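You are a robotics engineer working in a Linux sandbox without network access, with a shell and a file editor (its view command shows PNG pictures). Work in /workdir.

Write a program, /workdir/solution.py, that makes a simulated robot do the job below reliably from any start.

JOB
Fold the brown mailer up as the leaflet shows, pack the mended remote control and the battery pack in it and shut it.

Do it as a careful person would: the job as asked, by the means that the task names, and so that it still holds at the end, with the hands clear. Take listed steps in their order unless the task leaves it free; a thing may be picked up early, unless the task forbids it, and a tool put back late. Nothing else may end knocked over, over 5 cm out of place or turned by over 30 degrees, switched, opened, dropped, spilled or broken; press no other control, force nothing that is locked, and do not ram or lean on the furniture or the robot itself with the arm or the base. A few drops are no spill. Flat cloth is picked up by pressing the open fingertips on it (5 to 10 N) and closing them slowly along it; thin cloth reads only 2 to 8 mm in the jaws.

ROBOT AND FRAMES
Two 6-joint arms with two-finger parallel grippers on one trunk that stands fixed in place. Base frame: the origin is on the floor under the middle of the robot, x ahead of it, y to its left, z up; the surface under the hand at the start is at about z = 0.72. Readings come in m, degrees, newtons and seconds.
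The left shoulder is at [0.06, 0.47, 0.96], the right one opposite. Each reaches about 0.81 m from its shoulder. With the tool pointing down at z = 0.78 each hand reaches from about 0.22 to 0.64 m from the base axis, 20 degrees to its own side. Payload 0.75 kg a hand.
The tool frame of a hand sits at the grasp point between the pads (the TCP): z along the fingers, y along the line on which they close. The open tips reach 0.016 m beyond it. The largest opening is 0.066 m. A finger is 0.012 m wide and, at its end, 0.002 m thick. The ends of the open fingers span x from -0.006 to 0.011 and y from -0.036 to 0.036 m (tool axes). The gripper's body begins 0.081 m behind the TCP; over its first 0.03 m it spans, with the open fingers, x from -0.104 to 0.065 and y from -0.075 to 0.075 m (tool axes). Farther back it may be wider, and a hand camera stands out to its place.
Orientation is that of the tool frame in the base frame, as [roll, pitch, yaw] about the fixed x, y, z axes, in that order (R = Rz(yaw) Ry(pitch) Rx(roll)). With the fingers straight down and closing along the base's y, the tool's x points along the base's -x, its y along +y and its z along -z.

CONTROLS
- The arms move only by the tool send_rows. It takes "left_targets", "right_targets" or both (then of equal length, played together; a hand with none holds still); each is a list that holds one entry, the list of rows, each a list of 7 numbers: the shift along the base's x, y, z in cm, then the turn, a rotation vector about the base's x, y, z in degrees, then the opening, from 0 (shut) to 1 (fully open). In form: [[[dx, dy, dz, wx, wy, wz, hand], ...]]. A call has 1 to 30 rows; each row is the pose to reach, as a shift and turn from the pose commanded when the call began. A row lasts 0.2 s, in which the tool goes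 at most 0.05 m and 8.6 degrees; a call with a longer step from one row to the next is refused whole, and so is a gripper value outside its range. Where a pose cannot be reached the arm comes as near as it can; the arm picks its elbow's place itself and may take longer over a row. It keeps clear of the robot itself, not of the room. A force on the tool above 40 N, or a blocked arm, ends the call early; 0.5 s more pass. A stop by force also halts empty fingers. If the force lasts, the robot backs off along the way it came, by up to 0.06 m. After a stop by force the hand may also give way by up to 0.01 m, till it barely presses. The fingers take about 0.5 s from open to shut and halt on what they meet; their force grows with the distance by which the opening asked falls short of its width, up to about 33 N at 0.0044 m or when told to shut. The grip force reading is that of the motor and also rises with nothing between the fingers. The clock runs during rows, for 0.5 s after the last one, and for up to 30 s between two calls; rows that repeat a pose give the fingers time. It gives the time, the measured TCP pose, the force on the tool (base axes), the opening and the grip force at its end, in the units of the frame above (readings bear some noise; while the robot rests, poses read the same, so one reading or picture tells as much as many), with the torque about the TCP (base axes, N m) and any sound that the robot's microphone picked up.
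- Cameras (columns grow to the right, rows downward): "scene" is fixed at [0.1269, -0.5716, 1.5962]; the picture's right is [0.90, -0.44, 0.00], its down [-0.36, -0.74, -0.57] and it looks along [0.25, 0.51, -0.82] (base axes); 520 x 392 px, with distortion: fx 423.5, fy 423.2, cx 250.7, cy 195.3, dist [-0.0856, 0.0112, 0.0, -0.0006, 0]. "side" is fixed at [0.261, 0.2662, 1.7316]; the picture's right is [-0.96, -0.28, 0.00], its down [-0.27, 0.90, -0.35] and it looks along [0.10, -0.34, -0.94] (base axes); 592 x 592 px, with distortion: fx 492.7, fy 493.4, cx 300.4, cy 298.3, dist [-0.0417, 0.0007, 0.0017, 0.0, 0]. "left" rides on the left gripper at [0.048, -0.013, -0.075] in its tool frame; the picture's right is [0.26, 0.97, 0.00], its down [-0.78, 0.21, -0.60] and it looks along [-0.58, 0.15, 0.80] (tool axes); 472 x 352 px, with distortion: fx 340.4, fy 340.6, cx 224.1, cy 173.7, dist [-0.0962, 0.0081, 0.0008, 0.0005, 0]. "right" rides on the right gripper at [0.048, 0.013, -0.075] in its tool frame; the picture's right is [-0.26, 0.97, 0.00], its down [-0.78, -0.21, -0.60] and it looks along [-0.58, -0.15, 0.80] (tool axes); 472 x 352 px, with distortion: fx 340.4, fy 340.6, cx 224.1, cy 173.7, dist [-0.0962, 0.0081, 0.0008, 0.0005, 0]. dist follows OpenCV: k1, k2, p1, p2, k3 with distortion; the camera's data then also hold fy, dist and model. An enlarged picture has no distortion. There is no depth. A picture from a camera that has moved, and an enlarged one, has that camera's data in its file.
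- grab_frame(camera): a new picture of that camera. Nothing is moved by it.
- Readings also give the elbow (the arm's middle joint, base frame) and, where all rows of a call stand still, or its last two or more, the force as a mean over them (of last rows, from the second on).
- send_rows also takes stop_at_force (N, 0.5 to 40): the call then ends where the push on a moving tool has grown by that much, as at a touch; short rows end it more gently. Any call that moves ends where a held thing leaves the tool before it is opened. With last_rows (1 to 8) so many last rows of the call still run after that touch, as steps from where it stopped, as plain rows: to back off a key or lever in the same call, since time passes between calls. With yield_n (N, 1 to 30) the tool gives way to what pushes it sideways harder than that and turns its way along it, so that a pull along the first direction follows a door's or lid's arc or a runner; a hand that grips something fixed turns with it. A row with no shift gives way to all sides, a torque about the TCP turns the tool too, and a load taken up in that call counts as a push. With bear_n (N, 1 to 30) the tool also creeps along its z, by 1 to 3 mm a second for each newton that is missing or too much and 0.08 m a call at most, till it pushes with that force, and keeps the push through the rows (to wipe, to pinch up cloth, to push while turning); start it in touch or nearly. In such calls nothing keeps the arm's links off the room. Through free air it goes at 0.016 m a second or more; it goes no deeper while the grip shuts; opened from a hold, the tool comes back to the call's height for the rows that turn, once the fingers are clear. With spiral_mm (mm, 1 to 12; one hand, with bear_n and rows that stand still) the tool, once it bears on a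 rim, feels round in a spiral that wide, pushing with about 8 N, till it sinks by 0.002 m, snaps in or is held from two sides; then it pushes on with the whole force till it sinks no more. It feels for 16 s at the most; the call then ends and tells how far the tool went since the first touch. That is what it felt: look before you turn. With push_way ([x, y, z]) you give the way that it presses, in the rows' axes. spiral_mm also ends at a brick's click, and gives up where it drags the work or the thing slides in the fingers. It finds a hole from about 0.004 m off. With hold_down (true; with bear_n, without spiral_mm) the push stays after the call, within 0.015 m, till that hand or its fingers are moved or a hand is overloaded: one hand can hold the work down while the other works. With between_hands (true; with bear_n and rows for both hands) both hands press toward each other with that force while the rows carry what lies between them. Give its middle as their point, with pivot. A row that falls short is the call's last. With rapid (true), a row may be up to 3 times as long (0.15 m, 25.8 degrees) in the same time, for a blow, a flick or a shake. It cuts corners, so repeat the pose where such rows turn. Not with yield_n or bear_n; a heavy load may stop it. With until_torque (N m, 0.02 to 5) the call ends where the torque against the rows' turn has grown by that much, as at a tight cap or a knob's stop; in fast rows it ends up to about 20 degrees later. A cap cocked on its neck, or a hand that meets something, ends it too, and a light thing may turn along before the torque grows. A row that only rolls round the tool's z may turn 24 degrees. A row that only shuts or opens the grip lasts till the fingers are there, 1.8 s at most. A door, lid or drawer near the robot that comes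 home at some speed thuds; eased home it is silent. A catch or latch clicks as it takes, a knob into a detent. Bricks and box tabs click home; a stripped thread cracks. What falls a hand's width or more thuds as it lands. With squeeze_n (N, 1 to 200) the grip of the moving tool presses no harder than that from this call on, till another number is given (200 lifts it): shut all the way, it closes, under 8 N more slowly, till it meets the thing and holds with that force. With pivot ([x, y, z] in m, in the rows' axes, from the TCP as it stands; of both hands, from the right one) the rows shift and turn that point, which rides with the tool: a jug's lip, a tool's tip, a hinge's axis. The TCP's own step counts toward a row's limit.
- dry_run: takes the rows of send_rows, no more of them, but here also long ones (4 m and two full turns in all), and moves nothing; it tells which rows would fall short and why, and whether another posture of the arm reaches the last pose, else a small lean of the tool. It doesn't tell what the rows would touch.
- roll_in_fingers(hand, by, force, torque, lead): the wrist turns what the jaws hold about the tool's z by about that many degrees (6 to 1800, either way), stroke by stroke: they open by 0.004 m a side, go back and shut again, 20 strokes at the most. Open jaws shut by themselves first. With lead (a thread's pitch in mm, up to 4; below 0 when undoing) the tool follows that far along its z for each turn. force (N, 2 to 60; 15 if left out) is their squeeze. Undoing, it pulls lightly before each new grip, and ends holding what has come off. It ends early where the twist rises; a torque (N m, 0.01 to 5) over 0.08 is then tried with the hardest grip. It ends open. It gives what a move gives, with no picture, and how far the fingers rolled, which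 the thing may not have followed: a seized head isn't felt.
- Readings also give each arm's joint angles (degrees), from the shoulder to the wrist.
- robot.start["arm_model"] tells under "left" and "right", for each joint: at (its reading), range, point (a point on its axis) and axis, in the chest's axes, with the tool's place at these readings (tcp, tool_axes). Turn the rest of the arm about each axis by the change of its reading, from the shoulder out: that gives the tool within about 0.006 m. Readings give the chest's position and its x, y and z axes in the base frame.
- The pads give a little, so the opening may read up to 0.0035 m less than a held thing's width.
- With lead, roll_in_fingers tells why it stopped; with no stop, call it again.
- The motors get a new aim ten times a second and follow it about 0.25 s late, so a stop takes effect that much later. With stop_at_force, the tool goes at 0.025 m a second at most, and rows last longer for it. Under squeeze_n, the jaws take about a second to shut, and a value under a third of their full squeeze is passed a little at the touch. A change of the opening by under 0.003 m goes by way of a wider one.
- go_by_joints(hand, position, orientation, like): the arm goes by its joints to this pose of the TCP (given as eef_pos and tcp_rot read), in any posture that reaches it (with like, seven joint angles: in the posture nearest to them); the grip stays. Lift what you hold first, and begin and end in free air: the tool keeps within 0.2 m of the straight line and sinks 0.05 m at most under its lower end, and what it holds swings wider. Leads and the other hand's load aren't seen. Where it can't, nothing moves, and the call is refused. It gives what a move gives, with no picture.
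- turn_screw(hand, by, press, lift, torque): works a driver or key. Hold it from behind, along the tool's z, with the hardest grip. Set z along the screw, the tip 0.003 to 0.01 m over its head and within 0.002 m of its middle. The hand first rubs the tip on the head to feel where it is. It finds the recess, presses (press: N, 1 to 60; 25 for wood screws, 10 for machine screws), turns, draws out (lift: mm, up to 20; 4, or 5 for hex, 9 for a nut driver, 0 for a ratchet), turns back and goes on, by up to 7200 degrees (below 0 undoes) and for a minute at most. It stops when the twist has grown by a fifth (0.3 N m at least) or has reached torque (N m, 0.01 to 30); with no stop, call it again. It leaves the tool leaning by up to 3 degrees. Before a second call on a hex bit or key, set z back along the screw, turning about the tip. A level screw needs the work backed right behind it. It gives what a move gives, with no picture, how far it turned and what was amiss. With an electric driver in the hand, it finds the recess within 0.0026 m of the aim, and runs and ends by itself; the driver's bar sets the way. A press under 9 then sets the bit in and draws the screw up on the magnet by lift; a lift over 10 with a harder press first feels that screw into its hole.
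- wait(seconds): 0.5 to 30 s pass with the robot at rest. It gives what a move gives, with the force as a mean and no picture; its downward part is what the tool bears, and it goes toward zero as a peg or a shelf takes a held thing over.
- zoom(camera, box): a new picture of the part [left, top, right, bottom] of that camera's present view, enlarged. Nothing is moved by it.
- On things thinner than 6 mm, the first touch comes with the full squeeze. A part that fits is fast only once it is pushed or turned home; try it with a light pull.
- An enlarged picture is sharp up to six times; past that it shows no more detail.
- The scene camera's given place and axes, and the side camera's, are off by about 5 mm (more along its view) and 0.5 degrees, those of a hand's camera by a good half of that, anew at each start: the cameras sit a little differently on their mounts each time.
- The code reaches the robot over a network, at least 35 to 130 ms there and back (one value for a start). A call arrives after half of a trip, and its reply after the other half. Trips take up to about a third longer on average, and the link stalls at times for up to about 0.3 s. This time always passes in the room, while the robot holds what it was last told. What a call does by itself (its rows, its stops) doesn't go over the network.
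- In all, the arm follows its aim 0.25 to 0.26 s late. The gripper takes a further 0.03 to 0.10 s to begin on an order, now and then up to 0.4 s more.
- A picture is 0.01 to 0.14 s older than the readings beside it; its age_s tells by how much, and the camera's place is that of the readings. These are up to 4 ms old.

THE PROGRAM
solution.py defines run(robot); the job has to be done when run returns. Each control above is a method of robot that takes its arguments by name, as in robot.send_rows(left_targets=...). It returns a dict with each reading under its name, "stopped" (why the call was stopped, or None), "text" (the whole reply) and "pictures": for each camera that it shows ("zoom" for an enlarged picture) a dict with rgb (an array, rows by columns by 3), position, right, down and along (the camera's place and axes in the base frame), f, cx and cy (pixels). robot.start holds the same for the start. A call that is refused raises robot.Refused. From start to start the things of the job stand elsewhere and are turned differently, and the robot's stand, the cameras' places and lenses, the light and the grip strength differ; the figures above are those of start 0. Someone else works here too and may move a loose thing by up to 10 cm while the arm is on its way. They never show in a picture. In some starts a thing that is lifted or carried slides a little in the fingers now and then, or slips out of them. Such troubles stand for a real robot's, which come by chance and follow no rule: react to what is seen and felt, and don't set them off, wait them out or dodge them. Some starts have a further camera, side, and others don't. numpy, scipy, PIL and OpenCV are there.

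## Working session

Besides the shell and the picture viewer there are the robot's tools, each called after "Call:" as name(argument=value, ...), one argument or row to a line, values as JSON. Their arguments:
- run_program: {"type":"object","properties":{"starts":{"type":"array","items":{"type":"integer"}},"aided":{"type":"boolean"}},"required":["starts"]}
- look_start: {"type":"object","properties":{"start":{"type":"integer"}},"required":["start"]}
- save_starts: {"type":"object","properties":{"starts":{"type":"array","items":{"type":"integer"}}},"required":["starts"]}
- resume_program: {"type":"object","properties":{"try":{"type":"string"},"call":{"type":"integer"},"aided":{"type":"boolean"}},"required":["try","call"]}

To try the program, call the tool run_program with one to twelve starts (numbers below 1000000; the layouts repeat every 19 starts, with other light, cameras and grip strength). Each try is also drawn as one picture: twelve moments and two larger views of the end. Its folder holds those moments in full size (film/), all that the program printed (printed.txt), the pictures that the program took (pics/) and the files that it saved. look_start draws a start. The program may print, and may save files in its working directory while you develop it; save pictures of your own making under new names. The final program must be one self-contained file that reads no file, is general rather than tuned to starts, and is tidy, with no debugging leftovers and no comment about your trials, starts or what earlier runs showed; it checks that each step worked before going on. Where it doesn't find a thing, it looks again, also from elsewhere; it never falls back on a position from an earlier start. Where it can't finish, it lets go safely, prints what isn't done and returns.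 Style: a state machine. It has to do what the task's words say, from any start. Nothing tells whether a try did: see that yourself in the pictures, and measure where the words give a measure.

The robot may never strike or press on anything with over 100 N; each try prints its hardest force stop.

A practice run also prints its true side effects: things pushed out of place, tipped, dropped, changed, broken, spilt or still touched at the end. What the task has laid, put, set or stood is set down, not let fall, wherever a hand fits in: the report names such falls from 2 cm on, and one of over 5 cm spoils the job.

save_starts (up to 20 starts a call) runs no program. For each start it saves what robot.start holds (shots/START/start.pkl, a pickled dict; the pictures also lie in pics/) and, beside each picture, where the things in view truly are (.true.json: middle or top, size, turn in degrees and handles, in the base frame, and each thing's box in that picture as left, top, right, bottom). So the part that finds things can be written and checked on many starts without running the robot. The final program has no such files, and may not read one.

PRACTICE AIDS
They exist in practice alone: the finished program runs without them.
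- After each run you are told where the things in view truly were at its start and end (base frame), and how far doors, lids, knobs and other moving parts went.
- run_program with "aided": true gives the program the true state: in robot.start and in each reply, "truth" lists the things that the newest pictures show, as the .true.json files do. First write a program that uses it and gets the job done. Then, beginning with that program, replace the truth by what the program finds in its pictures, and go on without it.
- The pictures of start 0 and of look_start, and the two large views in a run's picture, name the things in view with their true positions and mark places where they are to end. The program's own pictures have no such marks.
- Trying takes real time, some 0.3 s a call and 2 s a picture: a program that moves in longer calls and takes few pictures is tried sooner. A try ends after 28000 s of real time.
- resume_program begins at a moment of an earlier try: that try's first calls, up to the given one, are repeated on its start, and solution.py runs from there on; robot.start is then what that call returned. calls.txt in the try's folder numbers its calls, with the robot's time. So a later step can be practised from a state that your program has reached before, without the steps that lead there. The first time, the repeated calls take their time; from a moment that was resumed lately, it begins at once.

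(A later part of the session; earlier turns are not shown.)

```bash
cd /workdir && cat src/c_move.py
```

```text
# ---------------------------------------------------------------- strokes
# Poses are those of the right hand in the mailer's frame (mm, degrees, newtons).
# "end" is 1 for the back wall and -1 for the front wall.

def vec(*values):
    return np.array(values, float)


def sincos(degrees):
    return np.sin(np.radians(degrees)), np.cos(np.radians(degrees))


def near_turn(yaw, wanted):
    """The same turn of a thing with two like ends, counted from the end that is nearer to the wanted turn."""
    return wanted + (yaw - wanted + 90) % 180 - 90


def stance(bearing, elevation, roll):
    """Axes of the hand.

    The wrist lies at that bearing (0 to the right, 90 toward the lid) and elevation from the fingertips.
    With roll 0 the large camera is on top, with roll 90 toward the lid.
    """
    return turn(Z, bearing) @ turn(Y, -elevation) @ turn(X, -roll) @ tool_axes(-X, -Y)


class Stroke(Way):
    """A way given in the mailer's frame for the right hand; the left hand takes its mirror image."""

    def __init__(self, arm, mailer):
        super().__init__(arm)
        self.mailer = mailer

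    @property
    def frame(self):
        return self.mailer.axes @ np.diag([-self.arm.side, 1.0, 1.0])

    @property
    def point(self):
        return (self.tip - self.mailer.origin) @ self.frame * 1000

    def world(self, point, axes):
        tip = self.tip if point is None else self.mailer.origin + self.frame @ point / 1000
        return tip, self.R if axes is None else self.frame @ axes @ np.diag([1.0, -self.arm.side, 1.0])

    def move(self, point=None, axes=None, grip=None, push=None, step=25.0, degrees=6.0):
        push = None if push is None else self.frame @ push
        return self.to(*self.world(point, axes), grip, push, step / 1000, degrees)

    def shift(self, x, y, z, **more):
        return self.move(self.point + vec(x, y, z), **more)

    def fly(self, point, axes, grip=None):
        return self.swing(*self.world(point, axes), grip)

    def ease(self):
        """Stop pushing."""
        return self.move(push=np.zeros(3))


def in_step(*strokes):
    """Let the shorter strokes wait for the longest."""
    count = max(len(stroke.rows) for stroke in strokes)
    for stroke in strokes:
        stroke.stay(count - len(stroke.rows))


def bending(angle, rest, full):
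    """The share of its full resistance that a crease puts up at this angle."""
    return np.clip((angle - rest) / max(14, full - rest), 0, 1)


def heel(axes):
    """How far the lower corner of a fingertip lies below its middle."""
    return 5 * abs(axes[2, 0]) * Z


def on_wall(end, angle, x, reach, off):
    """A point that far from the crease of the front or back wall, off its outer side."""
    s, c = sincos(angle)
    return vec(x, end * (WALL_Y + reach * c + off * s), CARD / 2 + reach * s - off * c)


def wall_normal(end, angle):
    s, c = sincos(angle)
    return vec(0, -end * s, c)


def on_side(outer, top, inner, reach, off):
    """A point on the inner side wall, off its outer side."""
    s, c = sincos(np.cumsum([outer, top, inner]))
    lengths = vec(TOP_X - SIDE_X, INNER_X - TOP_X, reach)
    return vec(SIDE_X + lengths @ c + off * s[2], 0, CARD / 2 + lengths @ s - off * c[2])


def on_lid(back, lid, x, along, flap=0, beyond=0, off=0):
    """A point along the lid, or beyond it on the tuck flap, off the outer side."""
    s, c = sincos(np.cumsum([back, lid, flap]))
    lengths = vec(LID_Y - WALL_Y, along, beyond)
    return vec(x, WALL_Y + lengths @ c + off * s[2], CARD / 2 + lengths @ s - off * c[2])


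class Pinch:
    """One finger presses the flat card down; the other takes the rim beyond a crease and lifts it."""

    def __init__(self, anchor, bearing, axes, hinge, crease, askew=False):
        self.anchor, self.across, self.axes = anchor, turn(Z, bearing) @ Y, axes
        self.hinge, self.crease, self.askew = vec(*hinge, CARD / 2), crease, askew

    def pose(self, tilt, angle, width):
        lean = turn(np.cross(Z, self.across), tilt)
        across, axes = lean @ self.across, lean @ self.axes
        rim = self.anchor - across * (width + 3) + self.askew * 5 * np.cross(self.across, Z)
        lifted = self.hinge + turn(self.crease, angle) @ (rim - self.hinge)
        T = turn(self.crease, angle / 2 if self.askew else angle)
        foot = self.anchor + heel(T @ axes)
        T = spin(np.cross(unit(T @ (rim - self.anchor)), unit(lifted - (foot if self.askew else self.anchor)))) @ T
        T = turn(T @ Z, self.askew * np.interp(angle, [0, 6, 35, 50], [0, 2, 2, 0.6])) @ T
        closing = np.linalg.norm(rim - self.anchor) - np.linalg.norm(lifted - self.anchor)
        return foot - T @ across * (width + 2 - closing) / 2, T @ axes


SIDE_PINCH = Pinch(vec(154, -4.7, CARD), 33, stance(33, 90, 180), (TOP_X, 0), -Y, askew=True)
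BACK_PINCH = Pinch(vec(100.6, 54.05, CARD), 176, stance(-4, 92, 0), (0, WALL_Y), X)
FRONT_PINCH = Pinch(vec(70, -56.5, CARD), 0, stance(0, 80, 0), (0, -WALL_Y), -X)


def lid_fork(angle):
    """Half-open jaws astride the side of the tuck flap, while the back wall stands at this angle."""
    elevation = np.interp(angle, [6, 12, 25, 40, 60, 80, 100, 120, 140, 160], [35, 26, 15, 8, 5, 0, 0, -8, -14, -23])
    axes = turn(X, angle) @ stance(np.interp(angle, [25, 60], [-8, 0]), elevation,
                                   np.interp(angle, [60, 120, 176], [-90, -75, -90]))
    width = np.interp(angle, [6, 14], [40, 28])
    across = axes[:, 1] * np.sign(axes[:, 1] @ wall_normal(1, angle))
    under = on_wall(1, angle, 62, 193, 2 + max(0, 20 * np.tan(np.radians(elevation - 5))))
    return under + across * width / 2, axes, width / 66


def front_fork(angle):
    """Half-open jaws astride the top of the front wall, the outer finger against it."""
    width = np.interp(angle, [20, 35, 50], [66, 40, 26])
    outside = on_wall(-1, angle, 25, 61, 1.5) + vec(0, 1, -12) if angle < 90 else on_wall(-1, angle, 25, 49, 1.5)
    return outside + Y * width / 2, stance(0, 58, 0), width / 66


def ear_touch(end, angle):
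    """Shut fingers against the outside of an ear."""
    (s, c), off = sincos(angle), np.interp(angle, [0, 60, 125, 160], [9, 5, 5, 7])
    knots = [0, 45, 90, 125, 160]
    if end > 0:
        axes = stance(np.interp(angle, knots, [16, 9, 0, -8, -10]), np.interp(angle, knots, [40, 44, 47, 47, 47]), -90)
    else:
        axes = stance(np.interp(angle, knots, [-8, -8, 0, 2, 10]), np.interp(angle, knots, [40, 42, 44, 44, 38]),
                      np.interp(angle, [0, 90], [-35, -90]))
    return vec(EAR_X + 43 * c + off * s, end * (WALL_Y - 43 * s + off * c), 13), axes, 0


def ear_push(end, angle, rest):
    return 2.1 * bending(angle, rest, rest if rest < 80 else 142) * vec(*sincos(angle), 0) * [-1, -end, 0]


def wing_touch(back, lid, angle):
    """Shut fingers against the outside of a lid wing; the back wall and the lid give way a little."""
    (s, c), off = sincos(angle), np.interp(angle, [0, 60, 125, 160], [7, 5, 5, 7])
    back = np.interp(angle, [-10, 5, 70, 120], [back, 91, 91, 87])
    lid = np.interp(angle, [-10, 15, 35, 60, 100, 140], [lid, 10, 10, 7, 2, -2])
    point = on_lid(back, lid, WING_X + 44 * c + off * s, 54, off=off * c - 44 * s)
    return point, stance(np.interp(angle, [0, 60, 145], [26, 10, -8]), 15, -100), 0


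def wing_push(angle, rest):
    force = np.interp(angle, [rest - 5, rest + 12, rest + 35, rest + 60], [0, 5.3, 5.3, 3.7]) if rest < 30 else \
        3.7 * bending(angle, rest, 145)
    return -force * vec(*sincos(angle), np.interp(angle, [40, 90], [0.45, 0]))


def flap_fork(back, angle, lead, width):
    """Narrow jaws astride the side of the tuck flap, rolled ahead of it by lead."""
    return (on_lid(back, 0, 67, 114, angle, 17),
            turn(X, back + angle) @ turn(Z, 21) @ turn(X, lead) @ stance(0, 0, -90), width / 66)


def lid_span(back, lid, flap, heading=None):
    """One finger on the outside of the lid; the other on the tuck flap, or wide open along a heading."""
    on_top = on_lid(back, lid, 30, 83, off=2)
    span = on_lid(back, lid, 30, 114, flap, 31, 2) - on_top if heading is None else turn(X, heading) @ Y * 66
    axes = turn(X, np.degrees(np.arctan2(-span[2], -span[1]))) @ stance(0, np.interp(lid, [0, 40], [27, 38]), 180)
    return on_top + span / 2, axes, min(np.linalg.norm(span) / 66, 1)


def lid_push(lid):
    """The lid is pushed nearly straight down, so that the box stays where it is."""
    return vec(0, np.interp(lid, [15, 40], [-1, 0]), -np.interp(lid, [0, 12, 25, 45, 70], [3, 6.5, 6, 4, 3.2]))


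# Shut fingers under the inner side wall: x, z, and the push along x and z.
SIDE_RAISE = [(220, 5, -1, 0), (209, 19, -2.5, 1), (194, 35, -2.5, 1), (169, 55, -2.5, 1), (153, 72, -2, 0.7),
              (126, 84, -1.6, 0), (97, 88, -1.6, -0.3), (78, 86.5, -1.5, -1), (64, 81, -1.2, -2), (56, 70, -1, -2.6)]

# The side wall rolled down between the jaws: its three creases, the inner finger's reach along the inner wall,
# the hand's elevation, the x of the outer finger, and the push along x and z.
SIDE_ROLL = np.array([
    (48, 42, 3, 33, 72, 200, -0.5, 0), (68, 48, 3, 33, 72, 200, -1.2, -0.3), (84, 58, 4, 33, 72, 200, -1.6, -1),
    (88, 70, 5, 33, 72, 200, -1.6, -2), (89, 81, 8, 33, 72, 200, -1.2, -3), (90, 90, 11, 35, 72, 115, -1, -3),
    (90, 97, 20, 42, 78, 104, -2, -4), (90, 98, 38, 48, 87, 101, -2, -4), (90, 98, 58, 50, 95, 100.2, -2, -3),
    (90, 88, 83, 50, 92.5, 100, -2, -1), (90, 78, 102, 50, 89, 99.7, -2, -1)])
# The same for a wall that has been rolled in and has sprung out again.
SIDE_REROLL = np.array([
    (52, 55, 43, 36, 72, 152, 0, 0), (52, 62, 66, 40, 72, 138, -0.5, -1.5), (70, 62, 62, 42, 72, 116, -2, -2),
    (88, 68, 60, 46, 78, 102, -2.5, -3), *SIDE_ROLL[7:]])


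def side_roll(table, share):
    """Pose, grip and push at that share of the way through one of these tables."""
    *creases, reach, elevation, outer_x, push_x, push_z = (
        np.interp(share, np.linspace(0, 1, len(table)), column) for column in table.T)
    finger = on_side(*creases, reach, np.interp(sum(creases), [100, 180, 270], [3.5, 2.5, 1.5])) - 6 * Y
    s, c = sincos(elevation)
    width, lean = min(66, (outer_x - finger[0]) / s), np.interp(finger[0], [90, 130], [8, 4])
    axes = turn(X, lean) @ stance(lean - 8, elevation, np.interp(finger[0], [110, 180], [-90, -78]))
    return finger + vec(s, 0, -c) * width / 2, axes, width / 66, vec(push_x, 0, push_z)


class Packing:
    """How an item is packed.

    The hand takes it with these axes, across that side of it, counting its turn on the table from near yaw.
    It is lowered to its goal in the tray from that far above.
    """

    def __init__(self, item, yaw, axes, across, goal, above):
        self.item, self.yaw, self.axes, self.across, self.goal, self.above = item, yaw, axes, across, goal, above
        self.point, self.lookout = 4 * Z + heel(axes), 16 * Z + axes @ vec(90, 0, -145)
```

```bash
cd /workdir && cat src/d_see.py
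```

```text
# ---------------------------------------------------------------- seeing
# Lengths are millimetres in the base frame here.

CALIBRATION_SPREAD = np.r_[0.03, 0.015, 0.015, 0.06, 0.03, 0.06, [0.003] * 3, [0.007] * 3, [0.003] * 3, [0.005] * 3]
FINGER = np.array([(x, y, z) for z, xs, ys in ((18, (-7, 12), (-1.5, 5)), (-45, (-30, 32), (3, 40)))
                   for x in xs for y in ys], float)

SWING = {"front": (0, 105), "back": (0, 105), "lid": (-15, 96), "flap": (-15, 115), "outer": (0, 96), "top": (0, 105),
         "inner": (-6, 120)}


def sample(image, points):
    points = points.astype(np.float32)
    return cv2.remap(image, points[..., 0], points[..., 1], cv2.INTER_LINEAR)


class View:
    """One picture: which pixels show card and which the bare table, and where its camera was."""

    def __init__(self, picture, arm=None):
        self.arm, self.slip = arm, np.zeros(6)
        self.focal = np.array([picture["f"], picture.get("fy", picture["f"])])
        self.centre = np.array([picture["cx"], picture["cy"]])
        self.eye = axes, place = camera_pose(picture)
        if arm:
            self.eye, R = arm.eye, axes @ arm.eye[0].T
            self.q = arm.solve(place - R @ (arm.eye[1] + TIP), R, arm.q)
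        self.locate()
        lens = np.array([[self.focal[0], 0, self.centre[0]], [0, self.focal[1], self.centre[1]], [0, 0, 1]])
        self.rgb = cv2.undistort(picture["rgb"], lens, np.array(picture.get("dist", [0] * 5), float))
        self.classify()

    def locate(self):
        axes, place = self.eye
        if self.arm:
            tip, R = self.arm.pose(self.q)
            axes, place = R @ axes @ spin(self.arm.mount[3:]), tip + R @ (place + self.arm.mount[:3])
        self.axes, self.place = spin(self.slip[3:]) @ axes, place * 1000 + self.slip[:3]

    def project(self, points):
        seen = (points - self.place) @ self.axes
        return self.centre + self.focal * seen[..., :2] / np.maximum(seen[..., 2:], 15)

    def rays(self, pixels):
        """Directions through pixels, of depth one."""
        flat = (np.asarray(pixels, float) - self.centre) / self.focal
        return np.concatenate([flat, np.ones_like(flat[..., :1])], -1) @ self.axes.T

    def classify(self):
        colour = cv2.GaussianBlur(self.rgb.astype(np.float32), (0, 0), 0.6) + 4
        red, green, blue = np.moveaxis(np.log(colour), 2, 0)
        free = np.pad(np.ones(np.subtract(red.shape, 4), np.uint8), 2)
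        if self.arm:
            for side in (1, -1):
                finger = (FINGER + Y * self.arm.opening * 500) * [1, side, 1] / 1000 - TIP - self.eye[1]
                seen = finger @ self.eye[0]
                corners = self.centre + self.focal * seen[:, :2] / np.maximum(seen[:, 2:], 0.005)
                cv2.fillConvexPoly(free, cv2.convexHull(corners.astype(np.int32)), 0)
        self.free, free = free.astype(np.float32), free > 0
        light, warmth = colour[..., 1], red - (green + blue) / 2
        bright = free & (light > 0.55 * np.percentile(light[free], 90))
        warmth -= np.percentile(warmth[bright], 10)
        bare = bright & (warmth < 0.12)
        light, yellowness = light / np.median(light[bare]), green - blue - np.median((green - blue)[bare])
        yellow = free & ((yellowness > 0.3 + 1.3 * (red - green)) | (yellowness > 0.22) & (light > 1.1))
        patch = cv2.connectedComponents((yellow | free & (light > 1.27)).astype(np.uint8))[1]
        glossy = (np.bincount(patch.ravel(), yellow.ravel()) > 0.05 * np.bincount(patch.ravel()))[patch]
        dark = free & (warmth < 0.22) & (light < 0.6)
        self.card = (free & ~yellow & (warmth > 0.22) & (light > 0.08)).astype(np.float32)
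        self.table = (free & (warmth < 0.22) & (light > (0.17 if self.arm else 0.36))).astype(np.float32)
        self.warmth = np.clip(warmth, 0, 0.42)
        self.slope = np.dstack([cv2.Sobel(green, -1, 1, 0), cv2.Sobel(green, -1, 0, 1)]) / 8
        self.votes = {"card": self.card - self.table}
        self.tones = {"yellow": 2 * red - blue, "dark": -red}
        for name, mask in (("yellow", glossy), ("dark", dark)):
            closed = cv2.morphologyEx(mask.astype(np.float32), cv2.MORPH_CLOSE, np.ones((9, 9)))
            self.votes[name] = (2 * closed - 1) * self.free

    def poll(self, votes, solids):
        """Sum of the votes that these convex solids cover."""
        mask = np.zeros(votes.shape, np.uint8)
        for corners in solids:
            cv2.fillConvexPoly(mask, cv2.convexHull((self.project(corners) * 16).astype(np.int32)), 1, cv2.LINE_8, 4)
        return cv2.mean(votes, mask)[0] * cv2.countNonZero(mask)

    def depth(self, frames, pixels):
        """Depth of the mailer along the rays through these pixels; infinite where they miss it."""
        turns, shifts = frames
        start = np.einsum("ki,kij->kj", self.place - shifts, turns)[:, None]
        rays = self.rays(pixels) @ turns
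        nearest = np.full(len(pixels), np.inf)
        for face in (0, CARD):
            depth = (face - start[..., 2]) / (rays[..., 2] + 1e-12)
            spot = np.clip((start + rays * depth[..., None])[..., :2] * 2 + 600.5, 0, 1199).astype(int)
            hit = (BLANK[spot[..., 1], spot[..., 0]] == np.arange(len(NAMES))[:, None]) & (depth > 0)
            nearest = np.minimum(nearest, np.where(hit, depth, np.inf).min(0))
        return nearest

    def contours(self, frames, chosen=slice(None)):
        """The rim points in sight: places, panels, pixels, normals, and whether the table lies behind them."""
        panel, cut = RIM_PANEL[chosen], RIM_CUT[chosen]
        turns = frames[0][panel]
        middle = np.einsum("nij,nj->ni", turns, RIM[chosen]) + frames[1][panel]
        outward, up = np.einsum("nij,nj->ni", turns, RIM_NORMAL[chosen]), turns[:, :, 2]
        sight = self.place - middle
        facing, cut_shows = (up * sight).sum(1), (outward * sight).sum(1) > 0
        edge = middle + up * (np.sign(facing) * np.where(cut_shows, -CARD / 2, CARD / 2))[:, None]
        pixels = self.project(edge)
        along = self.project(edge + np.cross(up, outward)) - pixels
        length = np.linalg.norm(along, axis=1) + 1e-9
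        normals = along[:, ::-1] * [1, -1] / length[:, None]
        normals *= np.sign(((self.project(edge + outward) - pixels) * normals).sum(1))[:, None]
        depth = -sight @ self.axes[:, 2]
        shown = (depth > 30) & (sample(self.free, pixels[None])[0] > 0.9)
        shown &= (self.depth(frames, pixels) > depth - 7) & (length * depth > 0.3 * self.focal[0])
        behind = self.depth(frames, pixels + 2.5 * normals)
        clear = np.isinf(behind)
        shown &= clear | (cut & (behind > depth + 12))
        edge = np.where((cut_shows & ~clear)[:, None], middle, edge)[shown]
        return edge, panel[shown], self.project(edge), normals[shown], clear[shown]

    def strength(self, pixels, normals, clear, offsets):
        """How much like the mailer's rim the picture looks at these offsets from the points."""
        line = pixels[:, None] + normals[:, None] * offsets[None, :, None]
        step = normals[:, None]
        inside = sample(self.card, line - 2.5 * step)
        against_table = (sample(self.warmth, line - step) - sample(self.warmth, line + step)) / 0.25
        against_card = sum(weight * np.abs((sample(self.slope, line + shift * step) * step).sum(2))
                           for shift, weight in ((-1.2, 0.3), (0, 0.4), (1.2, 0.3))) / 0.08
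        return inside * np.where(clear[:, None], against_table * sample(self.table, line + 2.5 * step),
                                 against_card * sample(self.card, line + 3 * step))

    def matches(self, frames, reach):
        """Rim points with the pixels where they are seen, their normals and their weights."""
        points, panel, pixels, normals, clear = self.contours(frames)
        if not len(points):
            return points, panel, pixels, normals, np.zeros(0)
        offsets = np.arange(-reach - 1, reach + 1.1, 0.5)
        strength = self.strength(pixels, normals, clear, offsets)
        best = (strength * np.exp(-0.5 * (offsets / reach) ** 2)).argmax(1).clip(1, len(offsets) - 2)
        before, peak, after = (strength[np.arange(len(best)), best + k] for k in (-1, 0, 1))
        found = offsets[best] + 0.25 * np.clip((before - after) / np.minimum(before - 2 * peak + after, -1e-6), -1, 1)
        weights = (peak > 0.45) * np.where(clear, 1.0, 0.3)
        return points, panel, pixels + normals * found[:, None], normals, weights

    def calibration_slopes(self):
        """How the camera shifts and turns with each figure of its arm's calibration."""
        axes, place, columns = self.axes, self.place, []
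        for figures in (self.arm.offsets, self.arm.stand, self.arm.mount):
            for k in range(6):
                figures[k] += 1e-5
                self.locate()
                columns.append(np.r_[self.place - place, log_turn(self.axes @ axes.T)] / 1e-5)
                figures[k] -= 1e-5
        self.locate()
        return np.array(columns).T


def fit(mailer, views, spread, slip, reaches, arms=()):
    """Bring the model's rims onto those in the pictures.

    spread tells how far the mailer's state may be off, slip how far each camera may be (mm, radians).
    The given arms are calibrated on the way. Returns the uncertainty left in the state.
    """
    start, count = mailer.state.copy(), len(mailer.state)
    first_view = count + 18 * len(arms)
    prior = np.r_[spread, np.tile(CALIBRATION_SPREAD, len(arms)), np.tile(np.repeat(slip, 3), len(views))] ** -2.0
    for reach in reaches:
        found = [view.matches(mailer.frames(), reach) for view in views]
        frames, scale = mailer.frames(), max(0.8, reach / 3)
        away = np.concatenate([mailer.state - start, *[np.r_[a.offsets, a.stand, a.mount] for a in arms],
                               *[view.slip for view in views]])
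        axes = np.einsum("kij,kj->ki", frames[0], CREASE)
        hinges = np.einsum("kij,kj->ki", frames[0], HINGE) + frames[1]
        rows, errors, weights = [], [], []
        for number, (view, (points, panel, targets, normals, weight)) in enumerate(zip(views, found)):
            pixels = view.project(points)
            pull = np.stack([((view.project(points + 0.1 * axis) - pixels) * normals).sum(1) / 0.1
                             for axis in (X, Y, Z)], 1)
            camera = -np.hstack([pull, np.cross(points - view.place, pull)])
            slopes = np.zeros((len(points), len(prior)))
            slopes[:, :2] = pull[:, :2]
            swing = np.cross(axes, points[:, None] - hinges)
            slopes[:, 2:count] = np.radians((swing * pull[:, None]).sum(2)) * CARRIED[panel]
            slopes[:, first_view + 6 * number:][:, :6] = camera
            if view.arm in arms:
                slopes[:, count + 18 * arms.index(view.arm):][:, :18] = camera @ view.calibration_slopes()
            rows.append(slopes)
            errors.append(((targets - pixels) * normals).sum(1))
            weights.append(weight)
        slopes, errors, weights = np.vstack(rows), np.concatenate(errors), np.concatenate(weights)
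        change = np.zeros(len(prior))
        for softness in (2.0, 1.3, 1.0):
            left = (errors - slopes @ change) / (scale * softness)
            trust = weights / (1 + left ** 2) ** 2 / (1.5 * scale) ** 2
            normal = slopes.T @ (slopes * trust[:, None]) + np.diag(prior)
            change = np.linalg.solve(normal, slopes.T @ (trust * errors) - prior * away)
        mailer.state += change[:count]
        for arm, figures in zip(arms, change[count:first_view].reshape(-1, 3, 6)):
            arm.offsets, arm.stand, arm.mount = np.array([arm.offsets, arm.stand, arm.mount]) + figures
        for view, figures in zip(views, change[first_view:].reshape(-1, 6)):
            view.slip += figures
            view.locate()
    return np.sqrt(np.diag(np.linalg.inv(normal)))[:count]


def climb(thing, views, figures, steps):
    """Shift the given figures of the state, in ever finer steps, for as long as the model covers the thing better."""
    best = thing.cover(views)
    for step in steps:
        better = True
        while better:
            better = False
            for k in figures:
                for change in (step, -step) if k < 2 else (step / 2, -step / 2):
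                    thing.state[k] += change
                    score = thing.cover(views)
                    if score > best + 1:
                        best, better = score, True
                        break
                    thing.state[k] -= change
    return best


def search(thing, views, places, yaws):
    """Find a thing near the best of these places and turns."""
    tried = []
    for place in places:
        for yaw in yaws:
            thing.state[:3] = *place, yaw
            tried.append((thing.cover(views), *place, yaw))
    results = []
    for _, *thing.state[:3] in sorted(tried, reverse=True)[:8]:
        results.append((climb(thing, views, (0, 1, 2), (16, 8, 4, 2, 1)), *thing.state[:3]))
    thing.state[:3] = max(results)[1:]


def grid(xs, ys):
    return [(x, y) for x in xs for y in ys]


def rim_marks(mailer, views):
    """For each rim point in sight, how well an edge shows there, from 0 to 1."""
    frames, marks = mailer.frames(), [np.zeros(0)]
    for view in views:
        _, _, pixels, normals, clear = view.contours(frames)
        if len(pixels):
            marks.append(view.strength(pixels, normals, clear, np.arange(-1.5, 1.6, 0.75)).max(1).clip(0, 1))
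    return np.concatenate(marks)


def likeness(mailer, views):
    return mailer.cover(views) + 12 * (rim_marks(mailer, views) - 0.5).sum()


def tucked_in(mailer, crease):
    """The angle of a crease that lies hidden in a locked side wall or under the shut lid, else None."""
    name, side = (crease, 0) if isinstance(crease, str) else crease
    if name in ("top", "inner", "front ear", "back ear") and mailer["outer", side] > 80:
        return {"top": 81, "inner": 98}.get(name, 90)
    if name in ("wing", "flap") and mailer["lid"] > 72:
        return 90


def scan(mailer, views, crease):
    """Try a crease at all angles and keep the one that looks best; tell whether that changed it much."""
    start, scores = mailer[crease], []
    if tucked_in(mailer, crease):
        mailer[crease] = tucked_in(mailer, crease)
        return False
    low, high = SWING.get(crease if isinstance(crease, str) else crease[0], (-45, 125))
    for angle in [start, *np.arange(low, high, 3.0)]:
        mailer[crease] = angle
        scores.append((likeness(mailer, views) - 0.3 * abs(angle - start), angle))
    mailer[crease] = max(scores)[1]
    return abs(mailer[crease] - start) > 4


def measure(mailer, views, creases, earlier):
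    """Update the mailer's state from pictures, and tell whether the model then agrees with them.

    The named creases may stand at any angle; the search begins at the expected angles and at the earlier ones.
    """
    results, starts = [], [mailer.state.copy(), np.r_[mailer.state[:3], earlier[3:]]]
    for mailer.state in starts[:1 + bool(creases)]:
        for _ in range(3):
            spread = np.r_[10, 10, 3, [0.1 if tucked_in(mailer, name) else 8 if name in creases else 2
                                       for name in NAMES[1:]]]
            climb(mailer, views, (0, 1, 2), (8, 4, 2))
            fit(mailer, views, spread, (0.6, 0.0015), (6, 4, 2))
            if not any([scan(mailer, views, crease) for crease in creases]):
                break
        fit(mailer, views, spread, (0.6, 0.0015), (3, 2, 2))
        results.append((likeness(mailer, views), mailer.state.tolist()))
    mailer.state = np.array(max(results)[1])
    marks = rim_marks(mailer, views)
    mailer.q = len(marks), np.mean(marks > 0.45)
    return len(marks) > 50 * len(views) and np.mean(marks > 0.45) > 0.66


def spot(item, views):
    """Find an item in pictures, lying flat or on its edge; tell how clearly it is there, up to 1."""
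    plan = np.dstack(np.meshgrid(np.arange(170, 680, 3.0), np.arange(-640, 250, 3.0)))
    around, found = np.dstack(np.meshgrid(*[np.arange(-81, 82, 3.0)] * 2)), []
    for item.size in item.postures:
        tops = np.dstack([plan, np.full(plan.shape[:2], TABLE * 1000 + item.size[2])])
        votes = sum(sample(view.votes[item.colour], view.project(tops)) for view in views)
        best = []
        for yaw in range(0, 180, 10):
            outside = (np.abs(around @ turn(Z, yaw)[:2, :2]) - np.divide(item.size[:2], 2)).max(2)
            scores = cv2.filter2D(votes, -1, 2.0 * (outside < 0) - (outside < 12))
            best.append((scores.max(), *plan.reshape(-1, 2)[scores.argmax()], yaw))
        for _, *item.state[:] in sorted(best, reverse=True)[:3]:
            climb(item, views, (0, 1, 2), (8, 4, 2, 1))
            found.append((item.showing(views) - 0.1 * item.postures.index(item.size), item.cover(views),
                          item.size, [*item.state]))
    item.size, item.state[:] = max(found)[2:]
    return item.showing(views)
```

```bash
cd /workdir && cat src/e_hands.py
```

```text
# ---------------------------------------------------------------- what the hands do

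BENCH = Place(350, 0, -90)
LOOKOUTS = {"left": (vec(240, -20, 290), stance(0, 88, 0)), "right": (vec(230, -80, 290), stance(-18, 86, 0))}
LOW_LOOKOUTS = {"left": (vec(240, 0, 110), stance(0, 66, 0)), "right": (vec(220, -60, 110), stance(-20, 66, 0))}
SURVEY = [((210, -90, 140), (50, 100, 90)), ((250, 90, 150), (-10, 20, -135)), ((140, -110, 220), (50, 20, 135)),
          ((230, -100, 220), (-20, 30, 90)), ((210, 20, 130), (30, 30, 45)), ((160, 80, 120), (-10, 110, -90)),
          ((130, -100, 220), (-40, 60, -90))]
VANTAGES = [(460, -340, 180), (430, -470, 160), (450, -210, 180), (560, -420, 165), (560, -270, 180), (470, -50, 185)]


class Hands:
    """The moves that fold the mailer. Each leaves the hands free and notes the angles that it should have made."""

    def __init__(self, robot):
        self.robot, self.body = robot, Body(robot)
        self.left, self.right = self.arms = self.body.left, self.body.right
        self.play, self.go = self.body.play, self.body.go
        self.mailer = Mailer(*BENCH.state)
        self.last_seen, self.views = self.mailer.state.copy(), []

    def way(self, arm):
        return Stroke(arm, self.mailer)

    def other(self, arm):
        return self.left if arm is self.right else self.right

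    def handier(self, point, axes):
        """The arm that takes this pose more easily."""
        return max(self.arms, key=lambda arm: arm.room(*self.way(arm).world(point, axes)))

    def picture(self, arm=None):
        """A new picture from a hand's camera, or from the scene camera."""
        camera = arm.name if arm else "scene"
        return View(self.robot.grab_frame(camera=camera)["pictures"][camera], arm)

    def stand_back(self, *arms, lookouts=LOOKOUTS):
        self.play(*[Stroke(arm, BENCH).fly(*lookouts[arm.name], 1).stay(2) for arm in arms])
        for arm in arms:
            self.body.regain(arm)

    def look(self, *creases, arm=None, lookouts=LOOKOUTS):
        """See where the mailer is and how it is folded; the named creases may have changed much."""
        arms = [arm] if arm else self.arms
        self.stand_back(*arms, lookouts=lookouts)
        views = [self.picture(arm) for arm in arms]
        if not measure(self.mailer, views, creases, self.last_seen):
            views.append(self.picture())
            search(self.mailer, views, grid(range(250, 501, 40), range(-160, 161, 40)), range(-150, -20, 20))
            if not measure(self.mailer, views, NAMES[1:], self.last_seen):
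                raise Trouble("the mailer is not seen clearly")
        self.last_seen, self.views = self.mailer.state.copy(), views[:2]

    def survey(self):
        """Find the flat blank, and calibrate both arms by pictures of it from many sides."""
        self.stand_back(*self.arms)
        scene = self.picture()
        search(self.mailer, [scene], grid(range(240, 441, 50), range(-150, 301, 50)), range(-180, 180, 20))
        views = [self.picture(arm) for arm in self.arms]
        for point, angles in SURVEY:
            self.play(*[Stroke(arm, BENCH).fly(vec(*point), stance(*angles)).stay(2) for arm in self.arms])
            views += [self.picture(arm) for arm in self.arms]
        spread = np.r_[15, 15, 2, [0.01] * (len(NAMES) - 1)]
        fit(self.mailer, views, spread, (0.3, 0.001), (45, 35, 25, 15, 8, 4, 2, 2), self.arms)
        return views

    def hold(self, arm, point, axes, press, grip=0, meanwhile=()):
        """Press the mailer down with the fingertips."""
        point = point + heel(axes) + CARD * Z
        self.go(self.way(arm).fly(point + 80 * Z, axes, grip).move(point + 8 * Z), *meanwhile, within=0.003)
        self.play(self.way(arm).move(point, step=4).move(push=-press * Z))

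    def hold_side(self, arm, meanwhile=()):
        self.hold(arm, vec(154, 0, 0), stance(0, 46, 0), 18, 1, meanwhile)

    def lifting(self, arm):
        return self.way(arm).ease().shift(0, 0, 6).shift(20, 0, 80)

    def clamp(self, arm, x, press):
        """Hold the tray by its front wall."""
        point = on_wall(-1, self.mailer["front"] + 2, x, 46, 0)
        self.go(self.way(arm).fly(point + vec(45, 0, 70), stance(0, 58, 0), 0.45).move(point))
        self.play(self.way(arm).move(grip=0).stay(2).move(push=-press * Z), squeeze_n=200)

    def unclamp(self, arm):
        self.play(self.way(arm).ease().shift(0, 0, 1, grip=0.5).stay(2).shift(25, 0, 60).shift(70, 0, 20))

    def slide(self, goal):
        """Drag the mailer to a place and turn, with a fingertip on each side wall."""
        way = goal - self.mailer.state[:3]
        sledge = Place(*self.mailer.state[:3] + Z * way[2] / 2)
        point, axes = vec(128, 10, 4.5), stance(4, 60, 0)
        self.go(*[Stroke(arm, sledge).fly(point + 50 * Z, axes, 0).move(point + 8 * Z) for arm in self.arms],
                within=0.002)
        strokes = [Stroke(arm, sledge).move(point, step=4).move(push=-7 * Z).stay(2) for arm in self.arms]
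        count = int(max(np.linalg.norm(way[:2]) / 10, abs(way[2]) / 3)) + 1
        for _ in range(count):
            sledge.state += way / count
            for stroke in strokes:
                stroke.move(point, axes, push=2.8 * unit(point - stroke.point) - 7 * Z)
            in_step(*strokes)
        self.play(*[stroke.stay(2).ease().shift(0, 0, 5).shift(40, 0, 60) for stroke in strokes])
        self.mailer.state[:3] = goal

    def tow(self, goal):
        """Draw the tray to a place and turn by its front wall."""
        point, axes = on_wall(-1, 88, 20, 46, 0), stance(0, 58, 0)
        arm = self.handier(point, axes)
        self.clamp(arm, 20, 1)
        stroke, way = self.way(arm), goal - self.mailer.state[:3]
        point, count = stroke.point, int(max(np.linalg.norm(way[:2]) / 10, abs(way[2]) / 3)) + 1
        for _ in range(count):
            self.mailer.state[:3] += way / count
            stroke.move(point, axes)
        self.play(stroke.stay(2))
        self.body.settle(arm, within=0.002)
        self.unclamp(arm)

    def nip(self, arm, pinch, tilt, press=24, meanwhile=()):
        """Set a pinch on the card and close it; tell the width that it holds."""
        point, axes = pinch.pose(tilt, 0, 66)
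        self.go(self.way(arm).fly(point + 40 * Z, axes, 1).move(point + 7 * Z), *meanwhile, within=0.0007)
        self.play(self.way(arm).move(point, step=4).move(push=-press * Z))
        self.play(self.way(arm).move(*pinch.pose(tilt, 0, 62), 60 / 66).stay()
                  .move(*pinch.pose(tilt, 0, 60), 45 / 66).stay(2), squeeze_n=14)
        return arm.opening * 1000

    def unnip(self, arm, pinch, tilt, angle, width):
        point, axes = pinch.pose(tilt, angle, width)
        across = axes[:, 1] * np.sign(axes[:, 1] @ pinch.across)
        stroke = self.way(arm).move(point - across * (33 - arm.opening * 500), axes, 1, -4 * Z).stay().ease()
        stroke.shift(*(10 * Z - 3 * pinch.across)).shift(*(50 * Z - 10 * pinch.across - 10 * X * pinch.askew))
        self.play(stroke, squeeze_n=200)

    def pinch_up(self, arm, pinch, tilt, top, squeezes):
        """Break a crease of the flat card, so that a finger fits under the panel beyond it."""
        width = self.nip(arm, pinch, tilt)
        if width < 54:
            return self.unnip(arm, pinch, tilt, 0, width)
        for angles, squeeze in zip(((1.5, 3.5, 6, 9, 14, 20, 26), np.linspace(32, top, 4)), squeezes):
            stroke = self.way(arm)
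            for angle in angles:
                stroke.move(*pinch.pose(tilt, angle, width), degrees=8)
            self.play(stroke, squeeze_n=squeeze)
        self.unnip(arm, pinch, tilt, top, width)

    def raise_back(self, tilt):
        """The left hand lifts the back a little; the right slips astride the flap and swings lid and back wall up."""
        left, right = self.arms
        point, axes, grip = lid_fork(5.5)
        ready = self.way(right).fly(point + vec(45, 0, 50), axes, grip).move(point + 34 * X)
        width = self.nip(left, BACK_PINCH, tilt, 22, [ready])
        lift = self.way(left)
        for angle in (2, 5, 8, 11):
            lift.move(*BACK_PINCH.pose(tilt, angle, width))
        under = self.way(right).stay(5).move(point, step=17)
        self.play(lift, under.move(*lid_fork(9), degrees=10).move(*lid_fork(13), degrees=10), squeeze_n=13)
        self.unnip(left, BACK_PINCH, tilt, 11, width)
        self.hold(left, vec(-25, -20, -3), stance(10, 48, -90), 17)
        stroke = self.way(right)
        for angle in range(16, 107, 6):
            stroke.move(*lid_fork(angle), 1.5 * bending(angle, -10, 95) * wall_normal(1, angle), degrees=12)
        for angle in (94, 82, 72, 62, 54, 46):
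            stroke.move(*lid_fork(angle), 1.2 * bending(angle, 46, 106) * wall_normal(1, angle), degrees=15)
        self.play(stroke.shift(50, 0, 0, grip=0.6).shift(40, -10, 10))
        self.play(self.lifting(left).shift(130, 0, 20))
        self.mailer["back"], self.mailer["lid"] = 37, 3

    def fold_front(self):
        """Fold the front wall far over and keep it there a while, so that it springs back to upright."""
        left, right = self.arms
        start = max(10, self.mailer["front"])

        def bend(stroke, angles, rest, full):
            for angle in angles:
                s, c = sincos(angle)
                stroke.move(*front_fork(angle), 5.5 * bending(angle, rest, full) * wall_normal(-1, angle)
                            + 3 * max(0, c) * vec(0, c, -s))
            return stroke

        point, axes, grip = front_fork(start)
        point = np.maximum(point - 6 * Y, vec(-np.inf, -np.inf, 8))
        holder = stance(15, 58, 30)
        self.hold(left, vec(22, 0 if start < 40 else 28, 0), holder, 16, 0,
                  [self.way(right).fly(point + vec(60, 0, 60), axes, grip)])
        self.go(self.way(right).move(point), within=0.0015)
        stroke = self.way(right).move(*front_fork(start), 3 * Y)
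        if start < 40:
            bend(stroke, np.linspace(start + 5, 100, 12), start, 45)
            self.play(bend(stroke, (85, 70, 55), 48, 100).move(front_fork(48)[0] - 4 * Y, push=0 * Z))
            aside = vec(18, 28, 5.5)
            self.play(self.way(left).ease().shift(0, 0, 8).move(aside + 8 * Z).stay()
                      .move(aside, step=4).move(push=-15 * Z))
            stroke, start = self.way(right), 48
        self.play(bend(stroke, np.linspace(start, 150, 13), start, 100).move(push=vec(0, 2.9, -9.6)).stay(2))
        self.body.wait(9)
        stroke = bend(self.way(right), np.linspace(144, 90, 6), 88, 150)
        self.play(stroke.shift(0, -10, 0, push=0 * Z).shift(20, 0, 50).shift(80, 0, 30))
        self.play(self.lifting(left).move(vec(156, 0, 120)))
        self.mailer["front"] = 86

    def fold_back(self):
        """Swing the lid far over and keep it there a while, so that the back wall springs back to upright."""
        left, right = self.arms
        start = self.mailer["back"] + 0.6 * self.mailer["lid"]
        point, axes, _ = lid_fork(start)
        point = point - 4 * wall_normal(1, start)
        self.hold_side(left, [self.way(right).fly(vec(220, 100, 190), axes, 0.6)])
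        self.go(self.way(right).move(point + 45 * X), within=0.0015)
        swing = self.way(right).move(point, step=15)
        for angle in np.linspace(start + 8, 155, 15):
            swing.move(*lid_fork(angle), 1.7 * bending(angle, start, 110) * wall_normal(1, angle), degrees=15)
        self.play(swing)
        self.body.wait(14)
        swing = self.way(right)
        for angle in np.linspace(146, 90, 8):
            swing.move(*lid_fork(angle), 1.3 * bending(angle, 88, 150) * wall_normal(1, angle), degrees=15)
        self.play(swing.shift(50, 0, 0, grip=0.8).shift(70, 0, 0))
        self.play(self.lifting(left))
        self.mailer["back"], self.mailer["lid"] = 86, 6

    def overbend(self, arm, touch, push, start, top):
        """Push a flap far round with shut fingers, keep it there, and let it come back to a right angle."""
        stroke = self.way(arm)
        for angle in np.linspace(start, top, int((top - start) / 8) + 2):
            stroke.move(*touch(angle), push(angle, start), degrees=15)
        self.play(stroke)
        self.body.wait(7)
        stroke = self.way(arm)
        for angle in np.linspace(top - 12, 76, 6):
            stroke.move(*touch(angle), push(angle, 86), degrees=15)
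        self.play(stroke.shift(35, 0, 15))

    def fold_ear(self, arm, end):
        ear = ("back ear" if end > 0 else "front ear", -arm.side)
        start = np.clip(self.mailer[ear] - 6, -20, 68)
        point, axes, _ = ear_touch(end, start - 10)
        self.go(self.way(arm).fly(point + vec(50, 5 * end, 45), axes, 0).move(point + vec(25, 0, 4)).move(point),
                within=0.002)
        self.overbend(arm, partial(ear_touch, end), partial(ear_push, end), start, 142)
        self.mailer[ear] = 86

    def right_front(self, arm):
        """Push the front wall just past upright, so that it rests nearer to it."""
        def astride(angle, width):
            s, c = sincos(angle)
            return on_wall(-1, angle, 25, 49, 1.5) + Y * (width / 2 - max(0, 12 * c / s)), stance(0, 58, 0), width / 66

        start = min(self.mailer["front"], 84)
        point, axes, grip = astride(start - 8, 44)
        self.go(self.way(arm).fly(point + vec(30, 0, 70), axes, grip).move(point), within=0.002)
        stroke = self.way(arm)
        for angle in np.linspace(start, 95, 6):
            stroke.move(*astride(angle, 30), 2 * Y)
        self.play(stroke.stay(12).move(*astride(75, 36), 0 * Z).shift(25, 0, 60).move(vec(170, -10, 110)))
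        self.mailer["front"] = 85

    def right_back(self, arm):
        """Push the back wall just past upright."""
        start = min(self.mailer["back"], 84)
        point, behind = on_wall(1, start - 6, 78, 42, 8), vec(200, 110, 75)
        self.go(self.way(arm).fly(behind, stance(26, 30, -80), 0).move(point + vec(50, 22, 15)).move(point),
                within=0.002)
        stroke = self.way(arm)
        for angle in np.linspace(start, 96, 4):
            stroke.move(on_wall(1, angle, 78, 42, 6), push=-2 * Y)
        self.play(stroke.stay(12).move(point, push=0 * Z).move(point + vec(50, 22, 15)).move(behind))
        self.mailer["back"] = 85

    def raise_side(self, arm):
        """Push a side wall up and over from beneath its rim."""
        x, z = SIDE_RAISE[0][:2]
        self.go(self.way(arm).fly(vec(x + 24, -6, z + 50), stance(-9, 52, 0), 0).move(vec(x + 14, -6, z + 1)))
        stroke = self.way(arm)
        for x, z, push_x, push_z in SIDE_RAISE:
            stroke.move(vec(x, -6, z), push=vec(push_x, 0, push_z), step=10)
        self.play(stroke)
        self.body.wait(4)
        self.play(self.way(arm).move(vec(72, -6, 88), push=0 * Z).move(vec(110, -6, 96)).move(vec(175, -6, 100)))
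        self.mailer["outer", -arm.side] = self.mailer["top", -arm.side] = 50

    def roll_side(self, arm):
        """Roll the inner wall over the ears and down between the jaws, and press its tabs home."""
        sprung = sum(self.mailer[crease, -arm.side] for crease in ("outer", "top", "inner")) > 130
        table = SIDE_REROLL if sprung else SIDE_ROLL
        point, axes, *_ = side_roll(table, 0)
        self.go(self.way(arm).fly(point + 40 * X, axes, 1))
        for first in (0, 0.5):
            stroke = self.way(arm)
            for share in np.linspace(first, first + 0.5, 21):
                stroke.move(*side_roll(table, share), step=14)
            self.play(stroke)
        self.play(self.way(arm).shift(0, 0, -0.5, grip=0).stay(3))
        self.play(self.way(arm).shift(0, 0, -1, push=-9 * Z).stay(4), squeeze_n=7)
        self.play(self.way(arm).shift(-4, 0, 2, grip=0.33, push=0 * Z).stay().shift(-4, 0, 55, grip=0.5).shift(50, 0, 30),
                  squeeze_n=200)
        for crease, angle in (("outer", 90), ("top", 81), ("inner", 98)):
            self.mailer[crease, -arm.side] = angle

    def press_side(self, arm):
        """Press on the top of a side wall whose tabs have not gone home."""
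        self.hold(arm, vec(89, 0, 62), stance(0, 66, 0), 18, 0.6)
        self.body.wait(1)
        self.play(self.lifting(arm))

    def inside(self, item):
        return (np.abs(self.mailer.within(item.solid() / 1000))[:, :2] < (95, 64)).all()

    def find(self, item):
        """Look for an item from above, from one place after another."""
        for place in VANTAGES:
            self.play(Stroke(self.right, Place(*place)).fly(vec(20, 0, 285), stance(0, 60, 180), 1).stay(2))
            if spot(item, [self.picture(self.right)]) > (0.6 if self.inside(item) else 0.85):
                return
        raise Trouble("the %s is not seen" % item.name)

    def face(self, packing):
        """Of an item's two ends, count that one as its head from which the hand reaches it well."""
        item, choices = packing.item, []
        usual = near_turn(item.state[2], packing.yaw)
        for item.state[2], enough in ((usual, 8), (usual + 180, 4)):
            rooms = [self.right.room(*Stroke(self.right, item).world(point, packing.axes))
                     for point in (packing.point, packing.lookout)]
            choices.append((min(enough, *rooms), item.state[2]))
        item.state[2] = max(choices)[1]

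    def pick(self, packing):
        """Look at an item closely and take it; tell whether it is in the hand."""
        arm, item, point = self.right, packing.item, packing.point
        for _ in range(3):
            self.face(packing)
            expected = item.state.copy()
            self.play(Stroke(arm, item).fly(packing.lookout, packing.axes, 1).stay(2))
            if spot(item, [self.picture(arm)]) < 0.85:
                return False
            item.state[2] = near_turn(item.state[2], expected[2])
            if np.abs(item.state - expected).max() < 15:
                break
        self.go(Stroke(arm, item).move(point + (item.size[2] + 10) * Z, packing.axes))
        views, expected = [self.picture(arm)], item.state.copy()
        climb(item, views, (0, 1, 2), (4, 2))
        still_there = item.showing(views, 0.3) > 0.7 and np.abs(item.state - expected).max() < 9
        item.state = expected
        if still_there:
            self.play(Stroke(arm, item).move(point, step=5).stay(), stop_at_force=12)
            self.play(Stroke(arm, item).move(grip=0).stay(2), squeeze_n=20)
            if abs(arm.opening * 1000 + 1 - item.size[packing.across]) < 4:
                return True
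        self.play(Stroke(arm, item).shift(0, 0, 1, grip=1).stay(2).shift(0, 0, 100), squeeze_n=200)
        return False

    def put(self, packing):
        """Carry what the right hand holds into the tray, low all the way, and set it down."""
        arm, width = self.right, self.right.opening * 1000
        point, axes, above = packing.point + packing.goal + 3.5 * Z, packing.axes, packing.above
        self.body.carrying = True
        beside = self.way(arm).shift(0, 0, 30, step=12).fly(vec(245, -30, 40), axes).move(vec(190, -30, 88))
        self.go(beside.move(point + above + vec(0, -8, 10)).move(point + above))
        if abs(arm.opening * 1000 - width) > 4:
            raise Slip("the %s has left the hand" % packing.item.name)
        self.play(self.way(arm).move(point + 0.15 * above, step=10).move(point, step=3).move(push=-2 * Z))
        self.body.carrying = False
        self.play(self.way(arm).shift(0, 0, 0.5, grip=min(1, (width + 7) / 66), push=0 * Z).stay(2)
                  .move(point + above, step=12).shift(0, -15, 30).move(vec(170, -40, 150)), squeeze_n=200)
        packing.item.state[:] = *(self.mailer.origin * 1000 + self.mailer.axes @ packing.goal)[:2], self.mailer.state[2]

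    def fold_flap(self, arm):
        """Take the tuck flap between the fingers and roll it over."""
        back, start = self.mailer["back"] + 0.65 * self.mailer["lid"], self.mailer["flap"]
        point, axes, grip = flap_fork(back, start, 0, 44)
        self.go(self.way(arm).fly(point + 90 * X, axes, grip).move(point))
        stroke = self.way(arm).move(*flap_fork(back, start, 8, 10)).move(*flap_fork(back, start, 24, 10), degrees=8)
        for angle in np.linspace(start + 8, 114, 14):
            stroke.move(*flap_fork(back, angle, 26, 10), degrees=9)
        self.play(stroke.stay(8))
        stroke = self.way(arm)
        for angle, lead, width in ((112, 22, 16), (100, 14, 22), (85, 7, 26), (70, 0, 30), (58, 0, 34)):
            stroke.move(*flap_fork(back, angle, lead, width), degrees=12)
        self.play(stroke.shift(70, 0, 0).shift(50, -10, 0))
        self.mailer["flap"] = 58

    def fold_wing(self, arm):
        wing = ("wing", -arm.side)
        start = np.clip(self.mailer[wing] - 5, -40, 66)
        touch = partial(wing_touch, self.mailer["back"], self.mailer["lid"])
        point, axes, _ = touch(start - 12)
        self.go(self.way(arm).fly(point + vec(65, 12, 10), axes, 0).move(point), within=0.002)
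        self.overbend(arm, touch, wing_push, start, 146)
        self.play(self.way(arm).move(vec(210, 0, 160)))
        self.mailer[wing] = 86

    def shut_lid(self):
        """Bring the lid down with one finger while the other curls the flap in behind the front wall."""
        arm = self.handier(*lid_span(88, 70, 110)[:2])
        back, start, flap = (self.mailer[crease] for crease in ("back", "lid", "flap"))
        point, axes, _ = lid_span(back, start, flap)
        point = point - 12 * wall_normal(1, back + start + flap / 2)
        self.go(self.way(arm).fly(point + vec(130, 12, 10), axes, 1).move(point), within=0.0015)
        stroke, curled = self.way(arm), max(36, start + 3)
        for share in np.linspace(0, 1, 16):
            lid, curl = start + (curled - start) * share, np.interp(share, [0.2, 1], [flap, 116])
            stroke.move(*lid_span(np.interp(share, [0, 0.3], [back, 88]), lid, curl), lid_push(lid), degrees=8)
        self.play(stroke)
        stroke = self.way(arm)
        for lid in np.linspace(curled, 70, 11):
            stroke.move(*lid_span(88, lid, np.interp(lid, [58, 70], [116, 110])), lid_push(lid), degrees=8)
        self.play(stroke)
        stroke = self.way(arm).move(*lid_span(88, 72, 0, 212))
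        for lid in np.linspace(75, 91, 4):
            stroke.move(*lid_span(89, lid, 0, 205), -np.interp(lid, [72, 90], [4, 9]) * Z)
        self.play(stroke.stay(2).move(push=-12 * Z).stay(2))
        self.body.wait(8)
        self.play(self.way(arm).ease().shift(10, -8, 25).shift(80, 0, 60))
        for crease in ("back", "lid", "flap", ("wing", 1), ("wing", -1)):
            self.mailer[crease] = 90

    def let_go(self):
        """Loosen both hands and draw them back the way the fingers point."""
        for arm in self.arms:
            way = Way(arm).to(push=np.zeros(3)).by(0.001 * Z, grip=min(1, arm.opening / FULL_OPENING + 0.25)).stay(2)
            if way.tip[2] < TABLE + 0.27:
                way.by(-0.06 * way.R[:, 2]).by(vec(0, 0.04 * arm.side, 0.04))
            self.play(way, squeeze_n=200)
```

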